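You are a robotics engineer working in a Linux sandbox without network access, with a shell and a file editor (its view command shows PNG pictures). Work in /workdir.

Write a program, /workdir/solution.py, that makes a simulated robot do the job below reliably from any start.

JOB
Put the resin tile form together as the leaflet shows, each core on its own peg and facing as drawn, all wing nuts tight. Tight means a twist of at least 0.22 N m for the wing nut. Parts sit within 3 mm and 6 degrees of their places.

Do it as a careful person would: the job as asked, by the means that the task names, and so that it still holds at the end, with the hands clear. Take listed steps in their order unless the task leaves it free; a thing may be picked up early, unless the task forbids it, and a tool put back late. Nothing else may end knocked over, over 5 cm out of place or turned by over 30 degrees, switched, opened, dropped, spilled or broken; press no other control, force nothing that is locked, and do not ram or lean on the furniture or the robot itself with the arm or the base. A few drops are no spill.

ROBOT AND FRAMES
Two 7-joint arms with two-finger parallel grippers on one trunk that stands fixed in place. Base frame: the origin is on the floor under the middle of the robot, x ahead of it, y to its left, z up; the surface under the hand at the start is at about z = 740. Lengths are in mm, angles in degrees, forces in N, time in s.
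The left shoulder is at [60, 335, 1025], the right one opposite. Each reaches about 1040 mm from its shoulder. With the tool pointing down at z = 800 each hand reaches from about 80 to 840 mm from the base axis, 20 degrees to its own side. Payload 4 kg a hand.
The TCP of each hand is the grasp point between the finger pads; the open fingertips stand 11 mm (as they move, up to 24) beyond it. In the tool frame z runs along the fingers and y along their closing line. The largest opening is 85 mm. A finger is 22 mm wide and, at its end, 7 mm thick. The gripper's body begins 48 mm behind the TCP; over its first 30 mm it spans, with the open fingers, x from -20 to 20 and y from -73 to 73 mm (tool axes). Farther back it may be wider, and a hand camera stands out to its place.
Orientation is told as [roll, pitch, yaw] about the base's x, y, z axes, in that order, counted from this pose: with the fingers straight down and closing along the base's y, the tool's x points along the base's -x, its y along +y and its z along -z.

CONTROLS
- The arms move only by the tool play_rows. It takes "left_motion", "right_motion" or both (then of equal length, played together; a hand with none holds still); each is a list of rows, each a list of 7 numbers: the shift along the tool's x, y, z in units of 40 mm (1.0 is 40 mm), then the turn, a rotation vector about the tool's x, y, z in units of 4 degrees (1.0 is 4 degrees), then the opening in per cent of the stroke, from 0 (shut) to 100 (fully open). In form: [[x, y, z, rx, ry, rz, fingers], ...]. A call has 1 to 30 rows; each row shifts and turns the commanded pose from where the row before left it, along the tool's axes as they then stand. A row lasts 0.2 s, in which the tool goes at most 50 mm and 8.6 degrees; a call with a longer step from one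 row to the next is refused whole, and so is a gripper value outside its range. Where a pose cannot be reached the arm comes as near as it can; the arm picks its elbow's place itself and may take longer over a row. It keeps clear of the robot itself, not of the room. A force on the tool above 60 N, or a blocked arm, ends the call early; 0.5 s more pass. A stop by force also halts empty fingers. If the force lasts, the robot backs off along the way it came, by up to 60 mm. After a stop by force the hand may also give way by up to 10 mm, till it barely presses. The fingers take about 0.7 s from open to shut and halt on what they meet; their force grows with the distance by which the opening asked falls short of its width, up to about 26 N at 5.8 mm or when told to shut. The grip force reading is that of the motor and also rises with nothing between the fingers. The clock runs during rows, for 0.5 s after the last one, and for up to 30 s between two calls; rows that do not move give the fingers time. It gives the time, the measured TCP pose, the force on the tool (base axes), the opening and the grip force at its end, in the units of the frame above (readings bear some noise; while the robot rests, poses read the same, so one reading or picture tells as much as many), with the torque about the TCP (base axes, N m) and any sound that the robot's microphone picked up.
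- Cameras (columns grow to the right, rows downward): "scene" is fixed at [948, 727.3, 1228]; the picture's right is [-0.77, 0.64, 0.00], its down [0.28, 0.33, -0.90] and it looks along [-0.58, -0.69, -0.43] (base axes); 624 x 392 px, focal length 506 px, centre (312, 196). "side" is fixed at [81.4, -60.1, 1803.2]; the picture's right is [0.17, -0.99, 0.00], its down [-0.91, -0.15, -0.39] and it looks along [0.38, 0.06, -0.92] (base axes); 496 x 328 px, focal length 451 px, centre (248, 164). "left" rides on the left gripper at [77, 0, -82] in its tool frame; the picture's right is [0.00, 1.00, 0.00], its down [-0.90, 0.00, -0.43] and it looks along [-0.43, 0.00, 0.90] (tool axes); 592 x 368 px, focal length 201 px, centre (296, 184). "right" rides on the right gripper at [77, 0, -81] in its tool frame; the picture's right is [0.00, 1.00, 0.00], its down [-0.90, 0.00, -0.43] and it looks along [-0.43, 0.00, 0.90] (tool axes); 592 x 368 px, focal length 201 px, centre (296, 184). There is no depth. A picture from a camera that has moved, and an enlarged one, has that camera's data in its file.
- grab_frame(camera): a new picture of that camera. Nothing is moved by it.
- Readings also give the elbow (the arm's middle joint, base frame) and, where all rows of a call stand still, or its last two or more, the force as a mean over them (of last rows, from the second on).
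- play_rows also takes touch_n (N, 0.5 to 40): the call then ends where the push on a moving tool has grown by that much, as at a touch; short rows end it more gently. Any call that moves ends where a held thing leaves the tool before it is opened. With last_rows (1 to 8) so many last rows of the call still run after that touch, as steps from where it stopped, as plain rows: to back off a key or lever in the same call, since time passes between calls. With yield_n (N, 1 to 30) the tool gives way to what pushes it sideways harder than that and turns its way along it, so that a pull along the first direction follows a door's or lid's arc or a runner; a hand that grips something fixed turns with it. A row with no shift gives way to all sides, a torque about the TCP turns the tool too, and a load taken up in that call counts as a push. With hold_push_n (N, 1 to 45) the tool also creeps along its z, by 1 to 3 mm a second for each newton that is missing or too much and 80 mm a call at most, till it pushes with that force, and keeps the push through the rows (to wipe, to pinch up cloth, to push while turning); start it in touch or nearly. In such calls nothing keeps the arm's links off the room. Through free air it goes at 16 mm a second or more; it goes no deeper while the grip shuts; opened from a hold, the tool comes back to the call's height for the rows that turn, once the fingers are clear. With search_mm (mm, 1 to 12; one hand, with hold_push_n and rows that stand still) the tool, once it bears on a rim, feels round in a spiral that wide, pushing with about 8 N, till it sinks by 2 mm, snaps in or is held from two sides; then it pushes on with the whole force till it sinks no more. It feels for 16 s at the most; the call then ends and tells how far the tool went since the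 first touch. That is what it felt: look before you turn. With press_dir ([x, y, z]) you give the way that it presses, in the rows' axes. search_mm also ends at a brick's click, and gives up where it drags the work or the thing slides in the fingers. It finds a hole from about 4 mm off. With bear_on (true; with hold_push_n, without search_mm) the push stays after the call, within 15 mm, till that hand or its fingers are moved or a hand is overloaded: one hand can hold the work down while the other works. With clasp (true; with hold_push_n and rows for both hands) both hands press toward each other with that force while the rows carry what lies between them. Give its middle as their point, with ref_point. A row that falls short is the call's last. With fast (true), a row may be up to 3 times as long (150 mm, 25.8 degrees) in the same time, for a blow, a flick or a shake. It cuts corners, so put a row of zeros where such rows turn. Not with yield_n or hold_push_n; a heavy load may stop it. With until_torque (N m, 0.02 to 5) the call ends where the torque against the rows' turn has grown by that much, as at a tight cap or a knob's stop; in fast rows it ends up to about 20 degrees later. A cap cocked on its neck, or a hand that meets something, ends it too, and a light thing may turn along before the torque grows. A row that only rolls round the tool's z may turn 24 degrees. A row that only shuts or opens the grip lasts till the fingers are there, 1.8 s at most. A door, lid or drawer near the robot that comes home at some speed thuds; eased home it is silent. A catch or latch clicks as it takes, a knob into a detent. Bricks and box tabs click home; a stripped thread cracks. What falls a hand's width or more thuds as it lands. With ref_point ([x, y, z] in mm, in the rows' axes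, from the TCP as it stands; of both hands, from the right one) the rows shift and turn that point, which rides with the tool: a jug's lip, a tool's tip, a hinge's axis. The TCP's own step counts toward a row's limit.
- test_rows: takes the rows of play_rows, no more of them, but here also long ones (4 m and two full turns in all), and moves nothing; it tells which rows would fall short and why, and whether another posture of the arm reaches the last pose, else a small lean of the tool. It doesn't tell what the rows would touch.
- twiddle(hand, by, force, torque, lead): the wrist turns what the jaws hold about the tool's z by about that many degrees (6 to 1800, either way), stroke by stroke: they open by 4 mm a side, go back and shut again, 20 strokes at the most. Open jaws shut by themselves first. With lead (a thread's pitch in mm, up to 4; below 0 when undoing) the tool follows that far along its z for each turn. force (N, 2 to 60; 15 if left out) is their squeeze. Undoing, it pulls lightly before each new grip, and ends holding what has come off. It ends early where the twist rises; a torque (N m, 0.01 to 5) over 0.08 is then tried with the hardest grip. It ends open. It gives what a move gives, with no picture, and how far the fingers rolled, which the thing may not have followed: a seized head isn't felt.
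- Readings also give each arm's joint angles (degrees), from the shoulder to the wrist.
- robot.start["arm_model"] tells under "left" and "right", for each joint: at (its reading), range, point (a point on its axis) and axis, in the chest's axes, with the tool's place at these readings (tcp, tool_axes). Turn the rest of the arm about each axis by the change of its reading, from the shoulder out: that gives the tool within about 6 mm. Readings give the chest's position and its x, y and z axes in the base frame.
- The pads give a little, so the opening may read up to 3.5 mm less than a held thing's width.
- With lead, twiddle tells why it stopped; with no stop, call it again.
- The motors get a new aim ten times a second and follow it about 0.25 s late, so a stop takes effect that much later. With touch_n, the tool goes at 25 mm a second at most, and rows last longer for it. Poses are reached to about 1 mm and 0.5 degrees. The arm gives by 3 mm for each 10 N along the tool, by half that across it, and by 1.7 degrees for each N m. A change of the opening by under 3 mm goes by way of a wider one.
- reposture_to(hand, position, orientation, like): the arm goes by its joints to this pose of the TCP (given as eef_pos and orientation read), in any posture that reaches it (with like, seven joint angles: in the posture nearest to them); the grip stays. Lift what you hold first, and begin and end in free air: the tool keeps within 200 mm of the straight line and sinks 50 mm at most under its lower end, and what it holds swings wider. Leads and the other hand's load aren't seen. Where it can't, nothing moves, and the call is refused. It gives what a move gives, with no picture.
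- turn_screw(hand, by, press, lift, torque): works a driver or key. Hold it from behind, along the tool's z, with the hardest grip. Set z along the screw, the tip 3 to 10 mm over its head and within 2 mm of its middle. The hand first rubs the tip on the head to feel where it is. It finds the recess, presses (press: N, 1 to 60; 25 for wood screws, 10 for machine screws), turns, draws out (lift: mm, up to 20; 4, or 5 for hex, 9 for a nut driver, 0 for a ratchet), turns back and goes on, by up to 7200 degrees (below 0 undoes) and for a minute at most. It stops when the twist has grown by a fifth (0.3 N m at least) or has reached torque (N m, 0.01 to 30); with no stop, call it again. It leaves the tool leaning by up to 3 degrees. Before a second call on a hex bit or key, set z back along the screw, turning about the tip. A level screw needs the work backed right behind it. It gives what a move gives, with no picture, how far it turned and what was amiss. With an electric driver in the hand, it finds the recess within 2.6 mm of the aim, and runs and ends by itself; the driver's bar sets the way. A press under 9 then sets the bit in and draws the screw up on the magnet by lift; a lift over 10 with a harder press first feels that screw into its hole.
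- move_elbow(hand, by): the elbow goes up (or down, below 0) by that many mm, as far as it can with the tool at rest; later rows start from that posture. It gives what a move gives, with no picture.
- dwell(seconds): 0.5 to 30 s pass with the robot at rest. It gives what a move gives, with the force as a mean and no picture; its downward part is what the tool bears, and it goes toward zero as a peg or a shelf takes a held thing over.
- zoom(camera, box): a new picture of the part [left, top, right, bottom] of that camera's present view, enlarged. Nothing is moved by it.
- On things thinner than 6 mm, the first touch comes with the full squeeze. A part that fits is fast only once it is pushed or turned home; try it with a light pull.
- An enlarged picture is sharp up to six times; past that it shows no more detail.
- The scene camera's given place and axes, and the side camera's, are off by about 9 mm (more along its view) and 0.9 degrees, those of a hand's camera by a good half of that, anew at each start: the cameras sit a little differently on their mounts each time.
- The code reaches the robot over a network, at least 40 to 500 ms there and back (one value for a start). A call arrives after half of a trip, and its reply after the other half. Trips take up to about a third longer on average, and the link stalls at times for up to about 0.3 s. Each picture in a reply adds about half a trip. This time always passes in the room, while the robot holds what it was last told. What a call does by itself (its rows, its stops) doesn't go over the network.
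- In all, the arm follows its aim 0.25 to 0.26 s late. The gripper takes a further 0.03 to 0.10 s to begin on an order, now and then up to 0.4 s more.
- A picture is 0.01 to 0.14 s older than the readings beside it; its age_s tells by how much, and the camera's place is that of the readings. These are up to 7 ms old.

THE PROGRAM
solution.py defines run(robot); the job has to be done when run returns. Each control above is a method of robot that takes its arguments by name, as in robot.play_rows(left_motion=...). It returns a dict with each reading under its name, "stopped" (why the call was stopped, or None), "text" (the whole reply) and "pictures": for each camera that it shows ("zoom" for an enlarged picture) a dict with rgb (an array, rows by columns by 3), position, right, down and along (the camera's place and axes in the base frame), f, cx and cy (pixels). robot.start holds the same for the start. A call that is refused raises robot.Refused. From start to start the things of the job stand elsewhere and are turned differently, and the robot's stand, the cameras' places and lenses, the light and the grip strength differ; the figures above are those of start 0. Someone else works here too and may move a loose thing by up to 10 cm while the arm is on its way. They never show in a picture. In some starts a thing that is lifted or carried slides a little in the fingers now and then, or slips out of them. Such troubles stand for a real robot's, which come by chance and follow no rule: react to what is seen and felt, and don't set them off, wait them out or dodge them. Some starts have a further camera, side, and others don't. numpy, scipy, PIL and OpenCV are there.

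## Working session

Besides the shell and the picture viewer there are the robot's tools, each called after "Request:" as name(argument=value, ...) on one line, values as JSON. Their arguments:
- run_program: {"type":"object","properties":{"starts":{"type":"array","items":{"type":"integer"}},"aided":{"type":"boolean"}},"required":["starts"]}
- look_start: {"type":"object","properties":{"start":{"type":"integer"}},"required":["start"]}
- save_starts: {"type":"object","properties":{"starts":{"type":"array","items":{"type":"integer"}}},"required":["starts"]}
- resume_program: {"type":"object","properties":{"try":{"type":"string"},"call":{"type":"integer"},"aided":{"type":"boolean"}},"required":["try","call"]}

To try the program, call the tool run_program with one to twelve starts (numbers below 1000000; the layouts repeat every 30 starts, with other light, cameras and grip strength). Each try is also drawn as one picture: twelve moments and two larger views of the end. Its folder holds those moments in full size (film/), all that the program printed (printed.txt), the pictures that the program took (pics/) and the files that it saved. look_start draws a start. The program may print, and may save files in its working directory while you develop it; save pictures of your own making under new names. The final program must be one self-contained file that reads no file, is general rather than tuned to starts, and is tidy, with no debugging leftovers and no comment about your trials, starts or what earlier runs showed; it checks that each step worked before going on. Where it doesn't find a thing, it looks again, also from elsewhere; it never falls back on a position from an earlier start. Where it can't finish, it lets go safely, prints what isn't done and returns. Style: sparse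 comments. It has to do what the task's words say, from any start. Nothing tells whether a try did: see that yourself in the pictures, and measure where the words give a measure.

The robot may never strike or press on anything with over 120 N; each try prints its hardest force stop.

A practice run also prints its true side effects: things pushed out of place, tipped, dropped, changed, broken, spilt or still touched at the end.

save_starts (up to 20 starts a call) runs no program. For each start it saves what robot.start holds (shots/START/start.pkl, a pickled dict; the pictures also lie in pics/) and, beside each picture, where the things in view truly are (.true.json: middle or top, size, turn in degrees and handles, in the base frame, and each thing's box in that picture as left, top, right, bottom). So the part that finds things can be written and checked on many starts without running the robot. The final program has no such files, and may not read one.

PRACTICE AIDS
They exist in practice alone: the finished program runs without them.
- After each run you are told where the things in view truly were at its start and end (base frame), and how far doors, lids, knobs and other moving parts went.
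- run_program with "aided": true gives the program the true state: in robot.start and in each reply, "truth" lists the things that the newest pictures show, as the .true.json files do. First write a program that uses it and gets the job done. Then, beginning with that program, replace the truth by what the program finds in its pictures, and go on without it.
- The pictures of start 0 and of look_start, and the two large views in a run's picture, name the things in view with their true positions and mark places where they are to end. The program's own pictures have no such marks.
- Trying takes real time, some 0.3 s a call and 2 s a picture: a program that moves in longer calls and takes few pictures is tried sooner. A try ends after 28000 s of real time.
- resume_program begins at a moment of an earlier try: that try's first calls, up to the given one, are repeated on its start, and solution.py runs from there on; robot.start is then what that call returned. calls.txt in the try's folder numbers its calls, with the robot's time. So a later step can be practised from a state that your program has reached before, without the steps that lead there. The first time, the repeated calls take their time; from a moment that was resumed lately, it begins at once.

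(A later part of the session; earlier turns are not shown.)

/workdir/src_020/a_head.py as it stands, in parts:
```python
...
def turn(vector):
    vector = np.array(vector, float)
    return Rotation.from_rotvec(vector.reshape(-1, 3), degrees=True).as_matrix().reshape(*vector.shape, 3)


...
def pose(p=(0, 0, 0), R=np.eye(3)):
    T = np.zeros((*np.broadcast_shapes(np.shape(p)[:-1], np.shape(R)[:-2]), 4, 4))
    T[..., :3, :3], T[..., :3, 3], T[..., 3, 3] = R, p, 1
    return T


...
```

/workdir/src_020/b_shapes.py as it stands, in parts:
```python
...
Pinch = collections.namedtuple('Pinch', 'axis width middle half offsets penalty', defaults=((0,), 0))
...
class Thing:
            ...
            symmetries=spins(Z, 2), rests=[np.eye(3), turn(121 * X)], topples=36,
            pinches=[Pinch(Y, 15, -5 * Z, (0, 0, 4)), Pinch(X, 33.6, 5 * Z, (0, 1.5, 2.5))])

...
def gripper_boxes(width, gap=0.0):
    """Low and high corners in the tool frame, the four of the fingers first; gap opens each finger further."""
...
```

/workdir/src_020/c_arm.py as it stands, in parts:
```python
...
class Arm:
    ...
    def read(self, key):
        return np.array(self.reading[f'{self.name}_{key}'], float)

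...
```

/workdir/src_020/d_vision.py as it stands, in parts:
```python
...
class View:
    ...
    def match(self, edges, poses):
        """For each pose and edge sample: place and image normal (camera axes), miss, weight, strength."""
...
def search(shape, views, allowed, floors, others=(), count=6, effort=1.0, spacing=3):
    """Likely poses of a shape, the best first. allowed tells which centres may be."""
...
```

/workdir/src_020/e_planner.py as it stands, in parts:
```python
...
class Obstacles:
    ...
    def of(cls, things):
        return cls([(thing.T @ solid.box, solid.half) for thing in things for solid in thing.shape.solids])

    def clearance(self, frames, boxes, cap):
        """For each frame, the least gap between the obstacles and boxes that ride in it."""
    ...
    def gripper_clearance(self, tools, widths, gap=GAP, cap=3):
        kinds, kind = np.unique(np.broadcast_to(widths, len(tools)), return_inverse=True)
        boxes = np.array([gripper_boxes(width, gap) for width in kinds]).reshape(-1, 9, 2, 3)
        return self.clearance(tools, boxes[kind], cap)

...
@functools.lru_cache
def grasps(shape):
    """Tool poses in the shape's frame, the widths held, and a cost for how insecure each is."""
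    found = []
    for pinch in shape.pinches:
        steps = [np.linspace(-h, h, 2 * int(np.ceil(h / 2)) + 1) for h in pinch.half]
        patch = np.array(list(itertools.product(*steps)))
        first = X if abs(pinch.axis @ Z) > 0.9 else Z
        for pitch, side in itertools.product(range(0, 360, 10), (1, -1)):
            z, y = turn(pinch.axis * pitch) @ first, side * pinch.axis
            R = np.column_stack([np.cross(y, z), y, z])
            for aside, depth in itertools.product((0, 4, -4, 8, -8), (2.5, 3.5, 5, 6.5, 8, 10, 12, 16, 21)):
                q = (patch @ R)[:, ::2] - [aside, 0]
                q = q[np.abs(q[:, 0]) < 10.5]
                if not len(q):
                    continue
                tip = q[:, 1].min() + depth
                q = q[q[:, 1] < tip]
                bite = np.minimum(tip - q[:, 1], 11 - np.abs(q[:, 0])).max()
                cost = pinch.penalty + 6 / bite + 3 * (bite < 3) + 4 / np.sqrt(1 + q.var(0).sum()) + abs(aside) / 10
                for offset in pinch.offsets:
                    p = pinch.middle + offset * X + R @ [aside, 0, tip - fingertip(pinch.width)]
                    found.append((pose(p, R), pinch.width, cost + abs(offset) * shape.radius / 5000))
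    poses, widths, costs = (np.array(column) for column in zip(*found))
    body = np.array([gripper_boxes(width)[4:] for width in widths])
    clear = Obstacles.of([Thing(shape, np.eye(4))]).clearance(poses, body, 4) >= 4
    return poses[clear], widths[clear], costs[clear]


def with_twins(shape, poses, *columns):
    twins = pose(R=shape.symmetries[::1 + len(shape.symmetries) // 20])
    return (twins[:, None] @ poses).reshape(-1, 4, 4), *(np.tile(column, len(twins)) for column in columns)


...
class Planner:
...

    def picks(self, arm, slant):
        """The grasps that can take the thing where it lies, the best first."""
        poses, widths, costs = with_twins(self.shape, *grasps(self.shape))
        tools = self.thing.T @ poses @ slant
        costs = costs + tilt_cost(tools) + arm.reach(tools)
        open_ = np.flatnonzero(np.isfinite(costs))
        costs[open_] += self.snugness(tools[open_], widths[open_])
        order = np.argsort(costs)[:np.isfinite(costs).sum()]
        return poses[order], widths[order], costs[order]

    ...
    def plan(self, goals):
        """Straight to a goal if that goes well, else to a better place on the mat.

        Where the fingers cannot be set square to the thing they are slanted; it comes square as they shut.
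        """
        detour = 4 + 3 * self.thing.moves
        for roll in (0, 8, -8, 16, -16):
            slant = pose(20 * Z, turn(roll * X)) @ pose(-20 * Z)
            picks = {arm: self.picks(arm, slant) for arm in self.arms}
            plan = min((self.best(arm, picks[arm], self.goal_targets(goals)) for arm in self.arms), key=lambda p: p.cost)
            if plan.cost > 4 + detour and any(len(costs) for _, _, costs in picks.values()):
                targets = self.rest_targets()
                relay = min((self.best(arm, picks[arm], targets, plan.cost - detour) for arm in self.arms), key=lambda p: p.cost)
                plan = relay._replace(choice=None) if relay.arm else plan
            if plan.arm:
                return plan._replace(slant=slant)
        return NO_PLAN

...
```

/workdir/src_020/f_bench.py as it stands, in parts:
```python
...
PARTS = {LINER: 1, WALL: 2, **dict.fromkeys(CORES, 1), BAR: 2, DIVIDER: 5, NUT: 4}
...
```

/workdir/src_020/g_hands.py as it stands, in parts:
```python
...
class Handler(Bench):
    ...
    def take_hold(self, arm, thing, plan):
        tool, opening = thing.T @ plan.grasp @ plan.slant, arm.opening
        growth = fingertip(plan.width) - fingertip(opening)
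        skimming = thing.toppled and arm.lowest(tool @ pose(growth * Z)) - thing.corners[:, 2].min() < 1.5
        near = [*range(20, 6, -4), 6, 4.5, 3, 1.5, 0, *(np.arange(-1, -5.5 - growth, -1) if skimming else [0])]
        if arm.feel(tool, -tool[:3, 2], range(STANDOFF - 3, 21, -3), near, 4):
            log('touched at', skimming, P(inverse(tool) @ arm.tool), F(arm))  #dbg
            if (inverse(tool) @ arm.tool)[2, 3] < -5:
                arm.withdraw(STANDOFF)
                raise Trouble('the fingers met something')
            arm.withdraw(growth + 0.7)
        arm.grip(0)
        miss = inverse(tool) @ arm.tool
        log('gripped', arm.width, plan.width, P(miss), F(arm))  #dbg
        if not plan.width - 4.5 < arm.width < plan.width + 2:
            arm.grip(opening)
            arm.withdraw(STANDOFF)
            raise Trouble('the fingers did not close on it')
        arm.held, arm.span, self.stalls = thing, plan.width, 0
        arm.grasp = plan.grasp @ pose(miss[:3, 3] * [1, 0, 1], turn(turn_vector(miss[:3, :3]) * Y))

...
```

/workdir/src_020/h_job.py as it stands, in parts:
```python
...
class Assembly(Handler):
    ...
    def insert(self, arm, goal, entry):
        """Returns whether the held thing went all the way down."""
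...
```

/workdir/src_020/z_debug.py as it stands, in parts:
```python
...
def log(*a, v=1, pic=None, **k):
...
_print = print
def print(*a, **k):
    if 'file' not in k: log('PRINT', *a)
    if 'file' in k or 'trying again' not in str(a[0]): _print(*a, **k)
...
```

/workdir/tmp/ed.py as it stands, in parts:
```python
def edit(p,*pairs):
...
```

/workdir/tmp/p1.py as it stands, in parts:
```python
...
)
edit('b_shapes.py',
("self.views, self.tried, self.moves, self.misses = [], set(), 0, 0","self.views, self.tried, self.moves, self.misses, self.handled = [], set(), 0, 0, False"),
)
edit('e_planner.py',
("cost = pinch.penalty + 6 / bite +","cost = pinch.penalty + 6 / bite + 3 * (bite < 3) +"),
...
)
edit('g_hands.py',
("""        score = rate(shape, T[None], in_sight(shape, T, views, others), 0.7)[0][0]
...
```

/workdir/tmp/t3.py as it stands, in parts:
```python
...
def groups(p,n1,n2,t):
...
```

View /workdir/tmp/v.jpg

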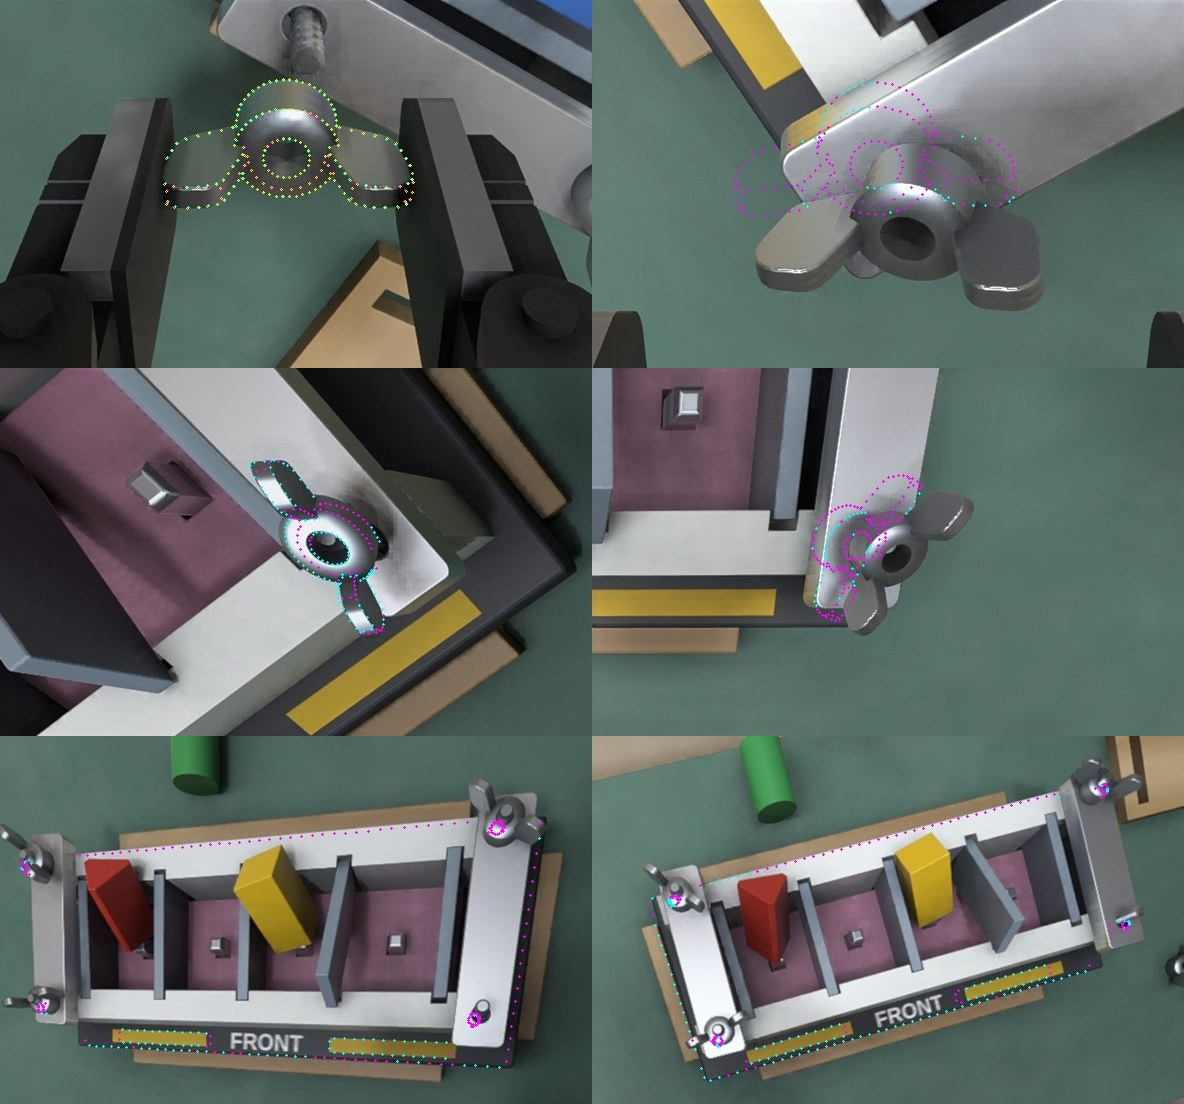

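```bash
cd /workdir; cat > tmp/thr.py <<'E'
import re,glob,sys,numpy as np
for f in sorted(sum([glob.glob(f'/workdir/runs/{b}_start*/log.txt') for b in sys.argv[1:]],[])):
    cur=None;out=[];s=''
    for l in open(f):
        m=re.match(r'\d+ ===== (.*) \[',l)
        if m: cur=m.group(1)
        if cur!='wing nut': continue
        m=re.match(r'\d+ (lowered \w+ at|thread|searched|confirm [\d.]+) \[(\S+) (\S+) (\S+)\]',l)
        if m:
            x,y,z=map(float,m.groups()[1:]); k=m.group(1)
            F=re.search(r'F\[(\S+) (\S+) (\S+)\]',l); Fs=f"f{np.hypot(float(F[1]),float(F[2])):.0f}" if F and k[0]=='t' else ''
            s+=f" {k[0].upper()}{np.hypot(x,y):.1f}/{z:.0f}{Fs}"
            if k[0]=='c': out.append(s); s=''
    print(f.split('/')[-2][4:],' |'.join(out))
E
python tmp/thr.py 018 020 | cut -c1-330
```

```text
start10  L0.8/-1 L0.3/12 T1.5/5f2 C0.4/5 | L0.5/7 T1.8/6f5 C0.6/6 | L0.9/6 T1.2/6f2 C0.9/6 | L1.0/-0 L0.8/6 T0.5/5f1 C1.0/5
start16  L0.4/11 T1.3/4f3 C0.4/4 | L0.1/10 T0.9/4f1 C0.9/4 | L0.2/5 T1.8/4f1 C0.6/4 | L0.5/13 T1.3/9f1 C2.3/9
start18  L0.5/14 T1.3/14f1 S2.2/4 T0.8/4f4 C2.0/4 | L0.4/0 L0.3/6 T1.2/6f0 C1.3/6 | L0.0/14 T0.6/14f1 S1.2/6 T0.6/6f2 C0.9/6 | L0.8/6 T0.7/5f3 C0.9/5
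start19  L0.1/13 T0.9/10f1 S3.1/-3 T1.8/-4f3 C2.5/-4 | L1.4/0 L0.8/13 T0.4/13f2 S2.8/4 T2.2/4f4 C2.3/4 | L0.9/6 T1.4/5f1 C0.9/5 | L0.5/6 T0.4/6f1 C0.5/6
start20  L0.8/13 T0.5/7f5 C0.7/7 | L0.7/6 T0.1/6f2 C1.2/6 | L0.9/6 T0.9/6f4 C0.2/6 | L1.1/5 T1.0/4f4 C0.2/4
start23  L1.6/13 T2.3/13f2 S1.7/4 T1.8/4f4 C0.6/4 | L0.3/14 T1.5/14f3 S3.8/8 T3.0/8f3 C0.9/8 | L0.8/6 T2.1/5f4 C2.8/5 | L1.3/-2 L0.6/7 T0.2/6f1 C1.1/6
start24  L0.2/14 T0.7/14f0 S2.1/6 T1.6/6f2 C0.6/6 | L0.3/7 T1.3/6f6 C0.9/6 | L0.4/14 T0.9/14f1 S2.0/7 T1.1/6f2 C0.0/6 | L0.6/7 T1.1/6f1 C1.7/6
start25  L0.6/13 T0.8/13f2 S1.8/6 T1.1/6f1 C0.5/6 | L0.4/6 T0.8/6f7 C0.1/6 | L0.6/6 T1.0/6f1 C0.4/6 | L0.6/13 T1.7/13f1 S1.4/5 T0.9/5f3 C1.7/5
start26  L1.0/6 T0.9/5f3 C0.6/5 | L0.6/6 T1.6/6f3 C0.3/6 | L1.4/-1 L0.7/6 T1.1/5f2 C0.4/5 | L0.1/6 T0.5/5f1 C0.7/5
start5 
start90  L0.3/13 T0.6/6f1 C0.5/6 | L0.6/-1 L0.9/13 T2.4/13f0 S1.8/5 T0.5/4f3 C0.9/4 | L0.9/13 T1.9/6f3 C0.8/6 | L1.0/0 L0.4/-1 L1.4/-0 L0.7/14 T1.3/14f1 S0.1/6 T1.4/5f2 C0.7/5
start91  L1.2/-0 L0.7/14 T0.4/13f1 S2.0/6 T0.9/5f2 C0.8/5 | L0.2/-0 L1.0/12 T0.6/12f1 S2.5/4 T1.8/4f2 C1.4/4 | L0.9/6 T1.1/5f6 C0.3/5 | L0.8/13 T1.1/6f2 C0.8/6
start92  L0.8/0 L0.4/0 L1.0/5 T0.6/5f1 C0.1/5 | L1.0/13 T0.9/9f2 C1.3/9 | L1.2/13 T0.8/13f2 S1.3/5 T1.1/5f2 C0.8/5 | L0.3/12 T4.8/5f5 C4.8/5 | L1.0/-3 L0.8/21 T1.5/21f1 S6.0/8 T8.9/8f1 C9.1/8
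start93  L0.4/13 T0.2/6f3 C0.8/6 | L1.3/14 T1.0/6f3 C1.6/6 | L0.8/7 L1.1/-0 L1.2/13 T0.4/6f4 C1.4/6
start94  L0.9/13 T0.8/6f4 C0.9/6 | L0.7/13 T1.3/6f4 C0.3/6 | L0.8/6 T0.9/5f3 C0.9/5 | L0.2/7 T1.3/6f3 C0.4/6
start95  L0.6/-0 L2.0/5 T1.2/4f2 C1.1/4 | L1.3/6 T1.5/6f4 C0.4/6 | L0.8/13 T0.7/6f1 C1.2/6 | L1.4/2 L0.9/-1 L0.8/14 T0.9/6f2 C0.6/6
start96  L0.6/12 T0.2/6f3 C1.9/6 | L0.2/6 T0.8/5f3 C0.8/5 | L0.7/14 T0.3/14f2 S2.3/6 T1.7/5f3 C1.7/5 | L0.5/6 T0.9/5f3 C0.7/5
start97  L0.3/6 T0.9/6f2 C0.8/6 | L0.4/6 T0.6/5f0 C1.1/5 | L0.7/-0 L0.6/6 T0.4/6f2 C1.0/6 | L0.9/6 T0.5/6f3 C0.7/6
start98  L1.1/7 T1.7/6f1 C1.0/6 | L1.0/6 T1.3/6f2 C0.1/6 | L0.3/-1 L0.6/0 L1.3/6 T1.4/5f3 C0.3/5 | L0.4/14 T1.7/6f3 C0.8/6
start99  L1.0/6 T0.7/6f1 C0.8/6 | L0.3/-1 L0.6/12 T0.4/6f1 C1.6/6 | L0.7/6 T0.9/5f2 C0.4/5 | L0.7/6 T0.3/6f2 C0.9/6
```

```bash
cd /workdir; python tmp/thr.py 013 014 015 016 017 | cut -c1-400; grep -h SOUND runs/*/log.txt | cut -c1-160; cat runs/020_start92/printed.txt | tail -3; ls runs/020_start92/film runs/020_start92/pics | head -30
```

```text
start0  T1.0/6f4 C0.9/6 | T3.7/13f4 S4.9/7 T10.1/4f1 C10.7/4
start1  T1.6/5f4 C1.0/5 | T2.8/13f5 S6.0/6 T8.9/4f2 C9.1/4
start14 
start17 
start3 
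start4  T3.6/12f3 S1.6/5 T1.1/5f3 C0.8/5 | T1.8/6f1 C1.7/6 | T3.1/18f2 S10.4/14 T13.2/14f1 T1.2/22f1 S10.0/18 T15.1/15f1 T0.8/21f3 S4.0/19 T3.1/19f6 T2.7/22f5 S11.1/17 T9.3/17f2 T3.9/14f1 S2.7/-12 T2.2/-11f1 C2.2/-11 | T3.0/-20f1 C1.7/-20 | T4.4/-26f2 C4.7/-26
start10  T2.0/5f3 C1.2/5 | T2.8/13f1 S2.1/6 T1.9/6f1 C1.0/6
start11  T0.9/13f1 S3.1/5 T2.4/4f2 C1.9/4
start12  T0.7/14f1 S2.8/6 T1.3/6f2 C1.4/6
start15  T0.6/13f1 S2.0/5 T1.2/5f2 C1.3/5
start19  T0.1/6f2 C0.4/6
start2  T0.5/6f3 C0.9/6
start22  T0.7/6f2 C1.1/6 | T1.6/13f0 S1.2/6 T1.2/6f2 C1.6/6
start28  T1.7/8f4 C1.5/8 | T0.7/6f3 C1.0/6
start29  T1.5/5f2 C0.6/5
start4  T0.4/10f3 C2.0/10
start5  T3.6/13f1 S4.7/3 T1.1/3f4 C1.8/3 | T0.5/8f0 C1.2/8
start8  T1.0/13f1 S2.8/5 T1.8/5f2 C0.7/5 | T0.3/13f1 S3.2/4 T2.4/4f2 C1.8/4
start22 
start5 
start10  L0.8/0 L0.9/-2 L1.3/11 T0.8/5f3 C1.1/5 | L1.0/-0 L1.5/6 T1.3/6f2 C1.5/6 | L0.6/14 T1.1/7f3 C1.9/7
start11 
start13  L1.1/6 T1.1/6f2 C0.8/6 | L0.6/6 T0.5/6f1 C1.1/6 | L0.8/12 T2.0/6f6 C0.6/6 | L0.6/13 T1.8/6f6 C1.5/6
start15 
start19  L0.0/14 T1.3/14f1 S0.9/5 T1.5/5f5 C0.9/5 | L1.0/-0 L0.5/-1 L1.2/-0 L0.7/14 T0.8/8f3 C0.5/8 | L0.3/-1 L0.8/6 T1.8/5f2 C0.9/5 | L0.4/21 T1.3/17f2 S4.4/10 T4.0/10f1 C2.5/10 | L1.0/0 L1.0/6 T2.1/6f2 C0.7/6
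start21  L1.7/5 T1.3/4f4 C1.6/4 | L0.8/13 T0.7/13f1 S2.1/2 T2.0/1f3 C1.1/1 | L1.3/-1 L1.5/13 T1.7/13f1 S1.0/4 T1.8/3f3 C2.1/3 | L1.0/7 T1.7/6f4 C0.9/6
start27  L0.5/13 T1.3/6f3 C0.6/6 | L0.9/6 T0.5/6f4 C0.8/6 | L0.8/6 T0.3/6f2 C0.8/6 | L0.4/14 T0.6/6f3 C0.4/6
start28 
start5  L0.6/0 L0.3/12 T1.3/6f2 C0.9/6
start6  L1.9/14 L0.6/12 T1.2/6f2 C0.4/6 | L2.1/14 L0.6/6 T0.7/6f1 C0.9/6 | L0.2/5 T0.5/5f3 C0.8/5 | L0.0/6 T0.5/5f1 C0.6/5
start7  L0.3/13 T0.8/13f3 S2.3/5 T0.9/5f3 C1.9/5 | L1.6/-2 L0.7/14 T0.7/7f1 C1.1/7 | L0.9/-1 L0.2/12 T2.0/6f5 C0.2/6 | L0.2/14 T0.6/14f1 S1.4/6 T1.3/6f4 C0.2/6
start9 
start5 
1794 SOUND thud, thud, thud, thud
1796 SOUND thud, thud, thud, thud
2014 SOUND thud
2125 SOUND thud, thud, thud, thud
401 SOUND thud
612 SOUND thud
518 SOUND thud
1023 SOUND thud
2295 SOUND thud, thud, thud
3516 SOUND thud
412 SOUND thud
850 SOUND thud
520 SOUND thud
Stopped: a wing nut could not be put in its place
Not done: 1 x wing nut.
runs/020_start92/film:
00_0s.png
01_54s.png
02_105s.png
03_197s.png
04_337s.png
05_518s.png
06_843s.png
07_1044s.png
08_1287s.png
09_1585s.png
10_1952s.png
11_2391s.png

runs/020_start92/pics:
000_left.json
000_left.png
000_right.json
000_right.png
000_scene.json
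000_scene.png
000_side.json
000_side.png
006_zoom.json
006_zoom.png
011_zoom.json
011_zoom.png
012_zoom.json
012_zoom.png
015_zoom.json
```

```bash
cd /workdir; for r in 013_start4 013_start1; do echo == $r; grep -n "SOUND" runs/$r/log.txt; done; grep -B14 -A5 "SOUND" runs/013_start4/log.txt | grep -vE "elbow|candidate|settle|bearings|  locate |force on the tool changed" | cut -c1-200 | head -50; echo ======;  grep -B12 -A4 "SOUND" runs/013_start1/log.txt | grep -vE "elbow|candidate|settle|bearings|  locate |force on the tool changed" | cut -c1-200 | head -24; grep -l "thud, thud" runs/*/log.txt
```

```text
== 013_start4
933:2014 SOUND thud
973:2125 SOUND thud, thud, thud, thud
== 013_start1
772:1794 SOUND thud, thud, thud, thud
774:1796 SOUND thud, thud, thud, thud
1969 located wing nut [368.8 0.2 764.4]^[-0.0 -0.0]90.3 0.79 moved (4.18 0.34) true[180.2 118.8 67.6]y44t2 #144
1969 plan left 2.23 0 grasp [-0.0 -0.0 18.8]v[0 -0]90 33.60 tool [368.8 0.2 783.2]v[-0 -0]-180
1969   travel left [368.8 0.2 823.2]v[-0 -0]-180 5
1976 last look 0.83 (0.12 0.03) true[180.1 118.9 67.6]y44t2 #145
1981 gripped 33.40 33.60 [1.4 0.7 -0.0]^[0.1 -0.2]-0.2 F[0.1 -0.3 0.9]T[0.00 0.02 0.01]
1983   travel left [548.4 120.5 876.5]v[-0 0]-150 5
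1986 in hand 33.40 0.84 [1.5 0.2 0.9][-0.0 0.2 0.0] | slid 0.86 [2.2 0.2 -0.0][-0.2 0.3 0.1] true[3.2 2.8 26.1]y44t2 #146
1986 goal 1 0.00 [547.1 120.0 842.8]v[-0 0]-150
1986   travel left [547.1 120.0 869.8]v[-0 0]-150 5
1991 lowered True lag [-1.1 -0.6 4.8]^[0.0 -0.2]0.1 at [-0.8 -1.3 21.5]^[-0.2 0.2]0.1 F[2.4 0.4 1.3]T[0.02 -0.04 0.02]
1993   stop call 1142 stopped in row 7 (left hand): the torque grew by the amount asked; the commanded pose is now the measured one
1993 thread [-0.1 -0.8 21.4]^[0.1 -0.1]-35.7 F[-0.8 2.7 1.2]T[0.06 0.04 -0.03] stopped in row 7 (left hand): the torque grew by the amount asked; the commanded pose is now the measured one
2010 searched [-1.2 -3.8 18.8]^[0.9 1.0]-34.7 F[-0.8 -0.2 4.6]T[-0.02 -0.01 0.02] None
2014 SOUND thud
2014 thread [1.9 -2.4 18.7]^[1.6 -1.1]-124.2 F[-5.8 2.2 4.6]T[0.08 0.05 0.06] None
2014   travel left [547.1 120.0 877.4]v[-0 0]-150 5
2019 in hand 32.60 0.24 [-0.1 -0.1 0.1][0.0 -0.0 -0.0] | slid 0.42 [-2.3 -0.0 1.2][0.1 37.7 -0.0] true[2.0 -0.0 25.9]y69t2 #147
2019   travel left [371.7 -8.1 878.5]v[20 0]90 5
2026 in hand 32.60 0.31 [0.2 -0.1 0.0][0.0 -0.0 -0.0] | slid 0.38 [-7.2 -0.8 2.1][0.1 -37.3 -0.1] true[-101.7 -176.9 67.2]y69t2 #148
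--
2073 lowered True lag [-2.4 -0.9 5.4]^[0.2 -0.8]-0.5 at [-0.2 -0.9 22.2]^[-0.1 0.0]0.0 F[0.3 0.4 1.3]T[0.01 -0.02 -0.02]
2077 thread [-0.3 2.7 22.3]^[0.9 -0.1]-89.9 F[-5.0 0.5 3.3]T[0.01 0.11 0.03] None
2089   stop call 1184 stopped in row 3 (left hand): it sank and bears again, or is held from two sides; the commanded pose is now the measured one
2089 searched [-4.8 10.0 16.7]^[-0.9 0.2]-91.7 F[-0.4 -1.3 0.7]T[-0.05 -0.03 0.01] stopped in row 3 (left hand): it sank and bears again, or is held from two sides; the commanded pose is now the measu
2091   stop call 1185 stopped in row 7 (left hand): the torque grew by the amount asked; the commanded pose is now the measured one
2091 thread [0.4 9.3 16.9]^[-0.3 0.3]-131.8 F[-0.7 1.6 0.5]T[0.01 0.00 0.00] stopped in row 7 (left hand): the torque grew by the amount asked; the commanded pose is now the measured one
2092   travel left [545.2 120.5 875.7]v[0 -0]180 5
2097 in hand 33.70 0.77 [-0.5 -0.0 -0.6][0.0 0.1 -0.0] | slid 0.77 [-0.2 -0.0 -1.0][0.0 0.2 -0.0] true[3.5 0.1 25.7]y67t2 #153
2097 goal 0 0.00 [545.7 120.4 840.4]v[0 0]180
2097   travel left [545.7 120.4 867.4]v[0 0]180 5
2102 lowered True lag [-1.2 -0.6 4.8]^[0.0 -0.1]-0.2 at [-0.4 -0.7 21.7]^[-0.1 -0.2]-0.2 F[0.3 1.9 0.2]T[0.07 0.00 0.01]
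2106 thread [0.6 3.9 13.6]^[0.9 0.1]-90.0 F[-0.8 1.1 -10.7]T[0.02 -0.05 0.00] None
2125 SOUND thud, thud, thud, thud
2125 searched [0.2 -2.7 -12.0]^[-2.3 0.2]-91.1 F[-1.1 0.3 8.7]T[-0.09 -0.09 0.01] None
2128 thread [-0.1 -2.2 -11.4]^[0.6 2.6]180.0 F[0.8 -0.3 4.5]T[-0.06 -0.01 0.07] None
2131 confirm 0.17 [-1.9 -1.1 -11.4]^[0.1 2.6]-169.0 true[8.0 -146.4 -34.8]y167t171 #154
2131 ===== wing nut [36.00 117.00 53.00] 7
2131   travel left [630.1 58.5 913.3]v[0 -0]15 5
======
1755 last look 0.80 (0.31 0.33) true[81.5 -332.2 -0.4]y-163t0 #110
1760 gripped 33.60 33.60 [4.8 0.8 1.5]^[0.0 0.0]-0.3 F[0.6 -0.7 0.5]T[-0.01 0.01 0.05]
1762   travel left [650.6 170.4 875.0]v[0 0]-150 5
1768 in hand 33.60 0.84 [0.8 0.7 0.5][-0.0 0.1 0.0] | slid 0.86 [1.3 0.8 -0.0][-0.1 0.6 0.0] true[-302.7 339.5 92.8]y-163t0 #111
1768 goal 1 0.00 [647.9 171.8 840.9]v[-0 0]-120
1768   travel left [647.9 171.8 867.9]v[-0 0]-120 5
1775 lowered True lag [4.0 -0.0 -1.3]^[0.1 -0.2]0.1 at [-0.5 -0.2 13.7]^[0.3 -0.1]0.1 F[0.4 0.0 1.4]T[0.00 0.01 -0.01]
1778 thread [-0.8 2.7 12.8]^[0.1 -0.2]-89.8 F[-1.7 -4.2 2.1]T[-0.07 0.09 0.03] None
1792   stop call 963 stopped in row 3 (left hand): it sank and bears again, or is held from two sides; the commanded pose is now the measured one
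1792 searched [-4.9 -3.4 6.3]^[-1.1 -0.8]-93.4 F[0.4 -1.1 1.1]T[-0.01 0.02 0.04] stopped in row 3 (left hand): it sank and bears again, or is held from two sides; the commanded pose is now the measure
1794   stop call 964 stopped in row 7 (left hand): the force on the tool passed its limit at 77 N (the readings are from after the stop); the commanded pose is now the measured one
1794 SOUND thud, thud, thud, thud
1794 thread [-6.6 -6.0 3.6]^[-1.7 0.6]-134.9 F[2.1 0.6 -4.7]T[0.68 1.84 -0.21] stopped in row 7 (left hand): the force on the tool passed its limit at 77 N (the readings are from after the stop); the 
1796 SOUND thud, thud, thud, thud
1798 confirm 0.26 [-7.2 -5.6 3.6]^[-1.6 0.6]-137.3 true[-104.4 -456.3 -62.8]y-165t0 #112
1798 ===== wing nut [36.00 117.00 53.00] 7
1798   travel left [612.8 164.5 930.8]v[0 -0]105 5
1801   travel left [669.6 309.4 916.9]v[-5 -19]120 5
runs/013_start1/log.txt
runs/013_start4/log.txt
runs/016_start10/log.txt
```

```bash
cd /workdir; grep -B16 -A6 "thud, thud" runs/016_start10/log.txt | grep -vE "elbow|candidate|settle|bearings|  locate |force on the tool changed" | cut -c1-200; cat tmp/x_*.py | grep -n "def MAIN" | wc -l; ls tmp/x_*.py; for f in runs/020_start*/log.txt; do echo $f $(grep -c "hub missed" $f) $(grep "=====" $f | awk '{print $NF}' | sort -n | tail -1) $(tail -1 $f | cut -c1-60); done;  grep -h "PRINT" runs/020_start*/log.txt | sed -E 's/^[0-9]+ PRINT //; s/row [0-9]+/row N/; s/(left|right) hand/hand/' | cut -c1-90 | sort | uniq -c | sort -rn
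```

```text
2253 located wing nut [371.9 52.2 761.7]v[-51 30]150 0.81 moved (1.34 0.66) true[175.1 115.8 61.3]y-108t0 #116
2253 plan left 13.33 None grasp [0.0 23.4 5.0]v[-70 -0]90 33.60 tool [363.6 38.1 779.2]v[44 -26]60
2253   travel right [380.0 -480.0 1030.0]v[0 -0]-90 5
2265   travel left [347.9 11.3 804.3]v[44 -26]60 5
2271 last look 0.82 (0.15 0.23) true[175.2 115.7 61.3]y-108t0 #117
2281 touched at True [-0.3 -0.2 2.4]^[0.2 -0.4]-0.0 F[0.3 0.7 1.0]T[0.01 0.03 -0.01]
2284 gripped 34.00 33.60 [0.3 -0.0 1.1]^[0.1 -0.3]-0.0 F[-0.4 -0.6 0.5]T[0.00 -0.01 0.01]
2287   travel left [386.7 51.3 877.8]v[-0 34]0 5
2295   stop call 948 stopped in row 23 (left hand): the held thing left the tool; the commanded pose is now the measured one
2295 SOUND thud, thud, thud
2295 PRINT wing nut: stopped in row 23 (left hand): the held thing left the tool; the commanded pose is now the measured one; trying again
2295 ===== wing nut [-36.00 117.00 53.00] 2
2297   travel left [405.8 -38.5 901.7]v[0 -0]0 5
2301   travel left [474.2 154.3 889.6]v[10 11]0 5
4
tmp/x_elbow.py
tmp/x_hard.py
tmp/x_move.py
tmp/x_unwind.py
runs/020_start90/log.txt 0 4 2087 END real 4116.93 calls 1150 cpu 256.55 rss 284 {'play_r
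runs/020_start91/log.txt 0 1 2625 END real 4937.23 calls 1242 cpu 254.30 rss 285 {'play_r
runs/020_start92/log.txt 0 19 2390 END real 4374.85 calls 1340 cpu 297.01 rss 284 {'play_r
runs/020_start93/log.txt 0 11 2266 END real 4448.55 calls 1203 cpu 279.01 rss 288 {'play_r
runs/020_start94/log.txt 0 3 2795 END real 5200.65 calls 1344 cpu 303.12 rss 285 {'play_r
runs/020_start95/log.txt 0 5 2441 END real 4462.76 calls 1289 cpu 274.29 rss 285 {'play_r
runs/020_start96/log.txt 0 1 2182 END real 4112.35 calls 1010 cpu 198.98 rss 285 {'play_r
runs/020_start97/log.txt 0 13 2416 END real 4368.31 calls 1270 cpu 301.37 rss 281 {'play_r
runs/020_start98/log.txt 0 2 2365 END real 4357.04 calls 1080 cpu 214.52 rss 284 {'play_r
runs/020_start99/log.txt 0 2 1870 END real 3655.22 calls 1023 cpu 205.17 rss 286 {'play_r
     24 wing nut: the fingers did not close on it; trying again
     14 wing nut: it is nowhere to be seen; trying again
      9 The form is put together and the wing nuts are tight.
      4 wing nut: stopped in row N (hand): the held thing left the tool; the commanded pose is now
      2 wing nut: it seems to have been moved; trying again
      2 wing nut: a wing nut is not where it was; trying again
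      2 clamp bar: the hand finds no way; trying again
      1 wall: stopped in row N (hand): the held thing left the tool; the commanded pose is now the
      1 green core: stopped in row N (hand): the held thing left the tool; the commanded pose is n
      1 green core: it seems to have been moved; trying again
      1 clamp bar: stopped in row N (hand): the held thing left the tool; the commanded pose is no
      1 blue core: it seems to have been moved; trying again
      1 Stopped: a wing nut could not be put in its place
      1 Not done: 1 x wing nut.
```

```bash
cd /workdir; for s in 93 97; do echo == $s; awk '/===== wing nut/{p=1} p' runs/020_start$s/log.txt | grep -E "=====|located|plan |gripped|touched|PRINT|put down|drag" | awk '/=====/{n=$NF} {print n": "$0}' | grep -v "=====" > tmp/o.txt; python - <<'E'
import re
L=open('/workdir/tmp/o.txt').read().splitlines()
# print only the longest run of attempts
best=[];cur=[];last=-1
for l in L:
    n=int(l.split(':')[0])
    if n<last: 
        cur=[]
    cur.append(l); last=n
    if len(cur)>len(best): best=cur
for l in best:
    if 'PRINT' in l and 'did not close' in l: continue
    l=re.sub(r'moved \(.*?\)|F\[.*|wing nut |#\d+|\^\[\S+ \S+\]\S+ (?=F)','',l); print(l[:150])
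E
done
```

```text
== 93
0: 1752 located [372.5 -331.2 748.6]^[0.0 0.0]65.9 0.81  true[-0.5 0.2 0.4]y66t0 
0: 1752 plan right 10.04 1 grasp [0.0 -4.0 28.3]v[-0 -0]90 33.60 tool [375.0 -335.4 776.7]v[7 -3]156
0: 1766 gripped 9.70 33.60 [-2.0 1.2 -1.3]
1: 1777 located [374.3 -324.6 748.6]^[0.0 0.0]67.9 0.83  true[-0.3 0.6 0.4]y68t0 
1: 1777 plan right 9.90 1 grasp [0.0 -4.0 27.3]v[-0 -0]90 33.60 tool [377.0 -328.6 775.7]v[7 -3]158
1: 1792 gripped 10.00 33.60 [-4.0 0.7 -2.5]
2: 1802 located [372.8 -317.5 748.6]^[0.0 0.0]70.0 0.82  true[-0.8 0.5 0.4]y70t0 
2: 1802 plan right 12.77 1 grasp [-0.0 -4.0 27.3]v[0 -0]90 33.60 tool [375.6 -321.5 775.7]v[8 -3]160
2: 1816 gripped 9.90 33.60 [-2.7 0.8 -2.3]
3: 1828 located [372.7 -311.7 748.6]^[0.0 -0.0]69.5 0.87  true[-0.7 -0.3 0.4]y69t0 
3: 1828 plan right 15.80 1 grasp [-0.0 -4.0 27.3]v[0 -0]90 33.60 tool [375.5 -315.7 775.7]v[7 -3]159
3: 1844 gripped 10.10 33.60 [-1.7 1.3 -2.8]
4: 1856 located [373.2 -308.7 748.6]^[0.0 0.0]68.4 0.88  true[-0.2 0.7 0.4]y68t0 
4: 1856 plan right 22.22 1 grasp [-0.0 -4.0 28.3]v[0 -0]90 33.60 tool [375.9 -312.8 776.7]v[7 -3]158
4: 1873 gripped 9.30 33.60 [-0.1 1.4 -3.6]
5: 1882 located [374.6 -302.7 748.6]^[-0.0 -0.0]70.3 0.83  true[-0.6 -0.3 0.4]y70t0 
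5: 1882 plan right 20.47 None grasp [0.0 4.0 28.5]v[10 -0]90 33.60 tool [369.8 -304.0 777.0]v[11 7]160
5: 1897 gripped 9.50 33.60 [1.1 0.7 -0.5]
6: 1908 located [373.2 -293.7 748.6]^[0.0 0.0]68.3 0.87  true[-0.2 -0.3 0.4]y68t0 
6: 1908 plan right 20.55 None grasp [0.0 4.0 28.5]v[10 -0]90 33.60 tool [368.4 -294.8 777.0]v[11 6]158
6: 1926 gripped 11.20 33.60 [-0.3 0.4 -0.2]
7: 1937 located [373.6 -290.4 748.6]^[-0.0 0.0]66.2 0.88  true[-0.6 0.4 0.4]y66t0 
7: 1937 plan right 20.60 None grasp [0.0 4.0 28.5]v[10 -0]90 33.60 tool [368.8 -291.3 777.0]v[11 6]156
7: 1954 gripped 10.10 33.60 [-0.3 -0.2 0.6]
8: 1966 located [373.7 -280.1 748.6]^[0.0 0.0]77.4 0.84  true[-0.7 0.1 0.4]y77t0 
8: 1966 plan left 10.10 None grasp [0.0 11.5 24.9]v[-40 -0]-90 33.60 tool [362.5 -277.5 773.6]v[-9 -39]-13
8: 1986 gripped 9.50 33.60 [-0.7 -0.6 -3.6]
9: 1995 located [374.8 -271.6 748.6]^[-0.0 0.0]70.6 0.83  true[-0.8 -0.4 0.4]y71t0 
9: 1995 plan right 14.55 None grasp [0.0 4.0 28.5]v[10 -0]90 33.60 tool [370.1 -272.9 777.0]v[11 7]160
9: 2017 gripped 11.30 33.60 [-1.7 0.8 -0.6]
10: 2028 located [370.3 -267.6 748.6]^[0.0 0.0]61.4 0.87  true[-0.3 0.6 0.4]y61t0 
10: 2028 plan left 7.36 None grasp [0.0 10.6 23.3]v[-30 -0]90 33.60 tool [359.8 -265.0 771.8]v[-7 -30]154
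10: 2049 gripped 33.90 33.60 [0.8 0.3 0.4]
10: 2057 put down [-105.0 -220.0 -3.6]^[9.0 15.6]60.0 [456.8 -218.3 790.8]v[-6 -11]150 2.16
11: 2074 located [455.9 -217.9 763.6]^[0.0 0.0]57.5 0.80  true[-0.9 -0.1 0.4]y58t0 
11: 2074 plan left 2.23 0 grasp [-0.0 -0.0 18.8]v[0 -0]90 33.60 tool [455.9 -217.9 782.4]v[0 0]148
11: 2085 gripped 33.50 33.60 [1.8 0.3 0.9]
11: 2251 located [525.9 -116.7 822.6]^[0.0 -0.0]3.7 0.68  true[-0.9 -0.3 0.4]y4t0 
11: 2260 located [525.8 -116.7 821.8]^[-0.1 0.1]3.6 0.68  true[-0.8 -0.3 1.2]y4t0 
11: 2266 PRINT The form is put together and the wing nuts are tight.
== 97
0: 1185 located [635.1 -153.1 764.3]^[0.0 0.0]9.0 0.74  true[-0.1 -0.9 -0.3]y-170t0 
0: 1185 plan right 2.42 8 grasp [0.0 0.0 18.8]v[-0 -0]90 33.60 tool [635.1 -153.1 783.1]v[0 0]99
0: 1200 gripped 33.70 33.60 [0.1 0.0 -0.1]
0: 1376 located [548.5 118.3 823.3]^[-0.0 0.0]170.3 0.57  true[-0.5 -0.3 -0.3]y-9t0 
0: 1388 located [548.6 118.6 823.3]^[0.0 -0.0]169.9 0.70  true[-0.6 -0.6 -0.3]y-9t0 
0: 1399 located [516.5 -257.3 764.3]^[-0.0 0.0]176.6 0.74  true[-0.5 -0.7 -0.3]y-3t0 
0: 1399 plan right 2.97 0 grasp [0.0 0.0 24.3]v[-0 -0]-90 33.60 tool [516.5 -257.3 788.6]v[-0 0]87
0: 1414 gripped 34.00 33.60 [-0.7 0.4 -0.4]
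0: 1595 located [475.9 118.6 823.3]^[0.0 -0.0]168.5 0.49  true[0.1 -0.6 -0.3]y169t0 
0: 1607 located [475.9 118.8 823.3]^[-0.0 -0.0]168.9 0.66  true[0.1 -0.8 -0.3]y169t0 
0: 1618 located [322.4 -244.4 749.3]^[-0.0 0.0]-66.5 0.74  true[153.6 362.4 73.7]y169t0 
0: 1618 plan left 5.23 1 grasp [0.0 0.0 27.3]v[-0 -0]90 33.60 tool [321.3 -241.9 776.4]v[-7 -3]24
0: 1637 gripped 10.10 33.60 [1.0 -2.4 -1.3]
1: 1649 located [322.9 -251.9 749.3]^[-0.0 0.0]-69.9 0.62  true[153.1 369.9 73.7]y169t0 
1: 1649 plan left 8.23 10 grasp [-0.0 -0.0 27.3]v[0 -0]90 33.60 tool [322.0 -249.3 776.4]v[-8 -3]20
1: 1664 gripped 9.30 33.60 [0.2 -0.9 -1.6]
2: 1674 located [322.3 -262.2 749.3]^[-0.0 0.0]-72.2 0.65  true[153.7 380.2 73.7]y169t0 
2: 1674 plan left 11.23 1 grasp [0.0 0.0 27.3]v[-0 -0]90 33.60 tool [321.5 -259.6 776.4]v[-8 -2]18
2: 1689 gripped 9.60 33.60 [0.2 -1.0 -1.6]
3: 1699 located [323.6 -271.2 749.3]^[-0.0 0.0]-70.5 0.75  true[152.4 389.2 73.7]y169t0 
3: 1699 plan left 11.88 10 grasp [0.0 -8.0 27.3]v[-0 -0]90 33.60 tool [315.1 -271.3 776.4]v[-8 -3]19
3: 1713 gripped 9.10 33.60 [-0.3 0.1 -0.2]
4: 1723 located [324.4 -280.5 749.3]^[-0.0 -0.0]-71.4 0.70  true[151.6 398.5 73.7]y169t0 
4: 1723 plan left 11.89 10 grasp [0.0 -8.0 27.3]v[-0 -0]90 33.60 tool [315.9 -280.4 776.4]v[-8 -3]19
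4: 1738 gripped 9.60 33.60 [-0.5 0.1 -0.3]
5: 1747 located [323.9 -288.8 749.3]^[-0.0 -0.0]-71.2 0.78  true[152.1 406.8 73.7]y169t0 
5: 1747 plan left 17.03 None grasp [0.0 -4.0 28.5]v[-10 -0]90 33.60 tool [319.2 -287.5 777.7]v[-11 7]19
5: 1762 gripped 9.00 33.60 [-1.3 0.3 -0.3]
6: 1778 located [324.4 -298.3 749.3]^[-0.0 -0.0]-71.4 0.72  true[151.6 416.3 73.7]y169t0 
6: 1778 plan left 17.03 None grasp [-0.0 -4.0 28.5]v[-10 0]90 33.60 tool [319.7 -296.9 777.7]v[-11 7]19
6: 1798 gripped 11.10 33.60 [0.1 -0.3 0.5]
7: 1808 located [322.7 -302.3 749.3]^[-0.0 0.0]-68.5 0.69  true[153.3 420.3 73.7]y169t0 
7: 1808 plan right 17.99 None grasp [0.0 -4.0 28.5]v[-10 -0]90 33.60 tool [318.0 -301.2 777.7]v[-11 6]22
7: 1828 gripped 9.30 33.60 [0.4 -0.5 -0.2]
8: 1838 located [324.2 -313.0 749.3]^[-0.0 -0.0]-72.3 0.65  true[151.8 431.0 73.7]y169t0 
8: 1838 plan right 17.92 None grasp [0.0 -4.0 28.5]v[-10 -0]90 33.60 tool [319.6 -311.5 777.7]v[-11 7]18
8: 1853 gripped 9.00 33.60 [-1.0 0.6 -1.4]
9: 1863 located [323.7 -321.5 749.3]^[-0.0 -0.0]-73.7 0.66  true[152.3 439.5 73.7]y169t0 
9: 1863 plan right 17.85 None grasp [-0.0 -4.0 28.5]v[-10 0]90 33.60 tool [319.1 -320.0 777.7]v[-10 7]17
9: 1877 gripped 9.80 33.60 [-1.5 -0.2 -0.8]
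10: 1888 located [323.7 -330.3 749.3]^[-0.0 -0.0]-74.7 0.66  true[152.3 448.3 73.7]y169t0 
10: 1888 plan right 17.84 None grasp [0.0 -4.0 28.5]v[-10 -0]90 33.60 tool [319.1 -328.6 777.7]v[-10 7]16
10: 1902 gripped 9.70 33.60 [-1.5 -0.4 0.4]
11: 1912 located [324.0 -340.9 750.2]^[-0.3 -0.4]-70.7 0.71  true[152.0 458.9 72.8]y169t0 
11: 1912 plan left 15.27 None grasp [0.0 9.1 28.3]v[-40 0]90 33.60 tool [331.4 -335.2 778.4]v[-22 34]22
11: 1933 gripped 0.10 33.60 [-0.4 -0.6 -0.9]
12: 1952 located [321.8 -358.0 749.3]^[0.0 0.0]-95.1 0.70  true[154.2 476.0 73.7]y169t0 
12: 1965 located [321.9 -358.3 749.3]^[-0.0 -0.0]-94.3 0.75  true[154.1 476.3 73.7]y169t0 
12: 1965 plan right 5.78 None grasp [0.0 -4.5 25.6]v[-10 -0]-90 33.60 tool [317.4 -358.0 774.9]v[1 10]176
12: 1983 gripped 33.90 33.60 [1.1 0.1 -0.1]
12: 1992 put down [-75.0 -220.0 -5.5]^[-0.0 0.0]-30.0 [434.8 -222.4 789.9]v[-9 5]-120 1.73
13: 2012 located [436.6 -219.6 764.3]^[0.0 0.0]-29.9 0.78  true[39.4 337.6 58.7]y169t0 
13: 2012 plan left 2.23 9 grasp [0.0 0.0 18.8]v[-0 -0]-90 33.60 tool [436.6 -219.6 783.1]v[0 0]-120
13: 2031 gripped 33.80 33.60 [0.7 0.2 -1.2]
13: 2203 located [547.9 -114.7 821.5]^[1.0 -1.3]72.5 0.54  true[0.1 232.7 1.5]y-9t0 
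13: 2216 located [547.7 -115.5 821.7]^[1.0 -1.0]72.4 0.57  true[0.3 233.5 1.3]y-9t0 
```

```bash
cd /workdir; cat > tmp/gc.py <<'E'
exec(open('/workdir/tmp/vh.py').read())
for s in PARTS:
    t=time.time(); p,w,c=grasps(s); _print(s.name,len(p),{k:(int((w==k).sum()),round(c[w==k].min(),2)) for k in np.unique(w).tolist()},'%.1fs'%(time.time()-t))
E
python tmp/gc.py; python - <<'E'
import sys; sys.path.insert(0,'/workdir/tmp'); from ed import edit
edit('b_shapes.py',
("pinches=[Pinch(Y, 15, -5 * Z, (0, 0, 4)), Pinch(X, 33.6, 5 * Z, (0, 1.5, 2.5))])",
 """pinches=[Pinch(Y, 15, -5 * Z, (0, 0, 4)), Pinch(X, 33.6, 5 * Z, (0, 1.5, 2.5)),
                     Pinch(Y, 3.3, 13 * X + 4 * Z, (3, 0, 4), penalty=3)])"""))
edit('e_planner.py',
(('def grasps(shape):',"    found = []"),'''def grasps(shape, roll=0):
    """Tool poses in the shape's frame, the widths held, and a cost for how insecure each is.

    They reach deep enough for both fingers to bite if the tool is slanted by roll.
    """
'''),
("""                cost = pinch.penalty + 6 / bite""","""                if roll and depth < pinch.width / 2 * np.radians(roll) + 2.5:
                    continue
                cost = pinch.penalty + 6 / bite"""),
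(("    body = np.array([gripper_boxes(width)[4:]","    return poses[clear]"),
'''    own = Obstacles.of([Thing(shape, np.eye(4))])
    clear = own.clearance(poses, np.array([gripper_boxes(width)[4:] for width in widths]), 4) >= 4
    clear &= own.gripper_clearance(poses, widths + 3, 0) > 1
'''),
("""    def picks(self, arm, slant):
        \"\"\"The grasps that can take the thing where it lies, the best first.\"\"\"
        poses, widths, costs = with_twins(self.shape, *grasps(self.shape))
        tools = self.thing.T @ poses @ slant
""","""    def picks(self, arm, roll):
        \"\"\"The grasps that can take the thing where it lies, the best first.\"\"\"
        poses, widths, costs = with_twins(self.shape, *grasps(self.shape, abs(roll)))
        tools = self.thing.T @ poses @ slant(roll)
"""),
("""            slant = pose(20 * Z, turn(roll * X)) @ pose(-20 * Z)
            picks = {arm: self.picks(arm, slant) for arm in self.arms}""","""            picks = {arm: self.picks(arm, roll) for arm in self.arms}"""),
("plan._replace(slant=slant)","plan._replace(slant=slant(roll))"),
("def with_twins(","""def slant(roll):
    return pose(20 * Z, turn(roll * X)) @ pose(-20 * Z)


def with_twins("""))
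edit('g_hands.py',("if not plan.width - 4.5 < arm.width < plan.width + 2:","if not max(plan.width - 4.5, plan.width / 3) < arm.width < plan.width + 2:"))
E
python tmp/gc.py
```

```text
liner 4084 {54: (4084, np.float64(1.07))} 1.0s
wall 22908 {16: (12652, np.float64(0.98)), 34: (10256, np.float64(1.03))} 4.9s
red core 9526 {23.5: (3200, np.float64(1.05)), 27.1: (3086, np.float64(3.08)), 40.0: (3240, np.float64(1.16))} 2.0s
green core 6416 {26: (3176, np.float64(1.08)), 40: (3240, np.float64(1.16))} 1.4s
yellow core 6480 {22: (3240, np.float64(1.04)), 40: (3240, np.float64(1.16))} 1.9s
blue core 9624 {27.6: (3240, np.float64(1.05)), 29.1: (3144, np.float64(2.08)), 40.0: (3240, np.float64(1.16))} 2.1s
clamp bar 19552 {10: (7064, np.float64(1.01)), 22: (12488, np.float64(1.06))} 3.4s
divider 15090 {6: (6108, np.float64(0.99)), 26: (5742, np.float64(1.07)), 64: (3240, np.float64(1.07))} 2.8s
wing nut 6380 {15.0: (3140, np.float64(1.88)), 33.6: (3240, np.float64(2.23))} 1.3s
liner 4084 {54: (4084, np.float64(1.07))} 1.2s
wall 22908 {16: (12652, np.float64(0.98)), 34: (10256, np.float64(1.03))} 6.0s
red core 9526 {23.5: (3200, np.float64(1.05)), 27.1: (3086, np.float64(3.08)), 40.0: (3240, np.float64(1.16))} 2.3s
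green core 6416 {26: (3176, np.float64(1.08)), 40: (3240, np.float64(1.16))} 1.6s
yellow core 6480 {22: (3240, np.float64(1.04)), 40: (3240, np.float64(1.16))} 2.0s
blue core 9624 {27.6: (3240, np.float64(1.05)), 29.1: (3144, np.float64(2.08)), 40.0: (3240, np.float64(1.16))} 2.4s
clamp bar 19552 {10: (7064, np.float64(1.01)), 22: (12488, np.float64(1.06))} 3.9s
divider 15090 {6: (6108, np.float64(0.99)), 26: (5742, np.float64(1.07)), 64: (3240, np.float64(1.07))} 1.9s
wing nut 7318 {3.3: (938, np.float64(4.69)), 15.0: (3140, np.float64(1.88)), 33.6: (3240, np.float64(2.23))} 1.5s
```

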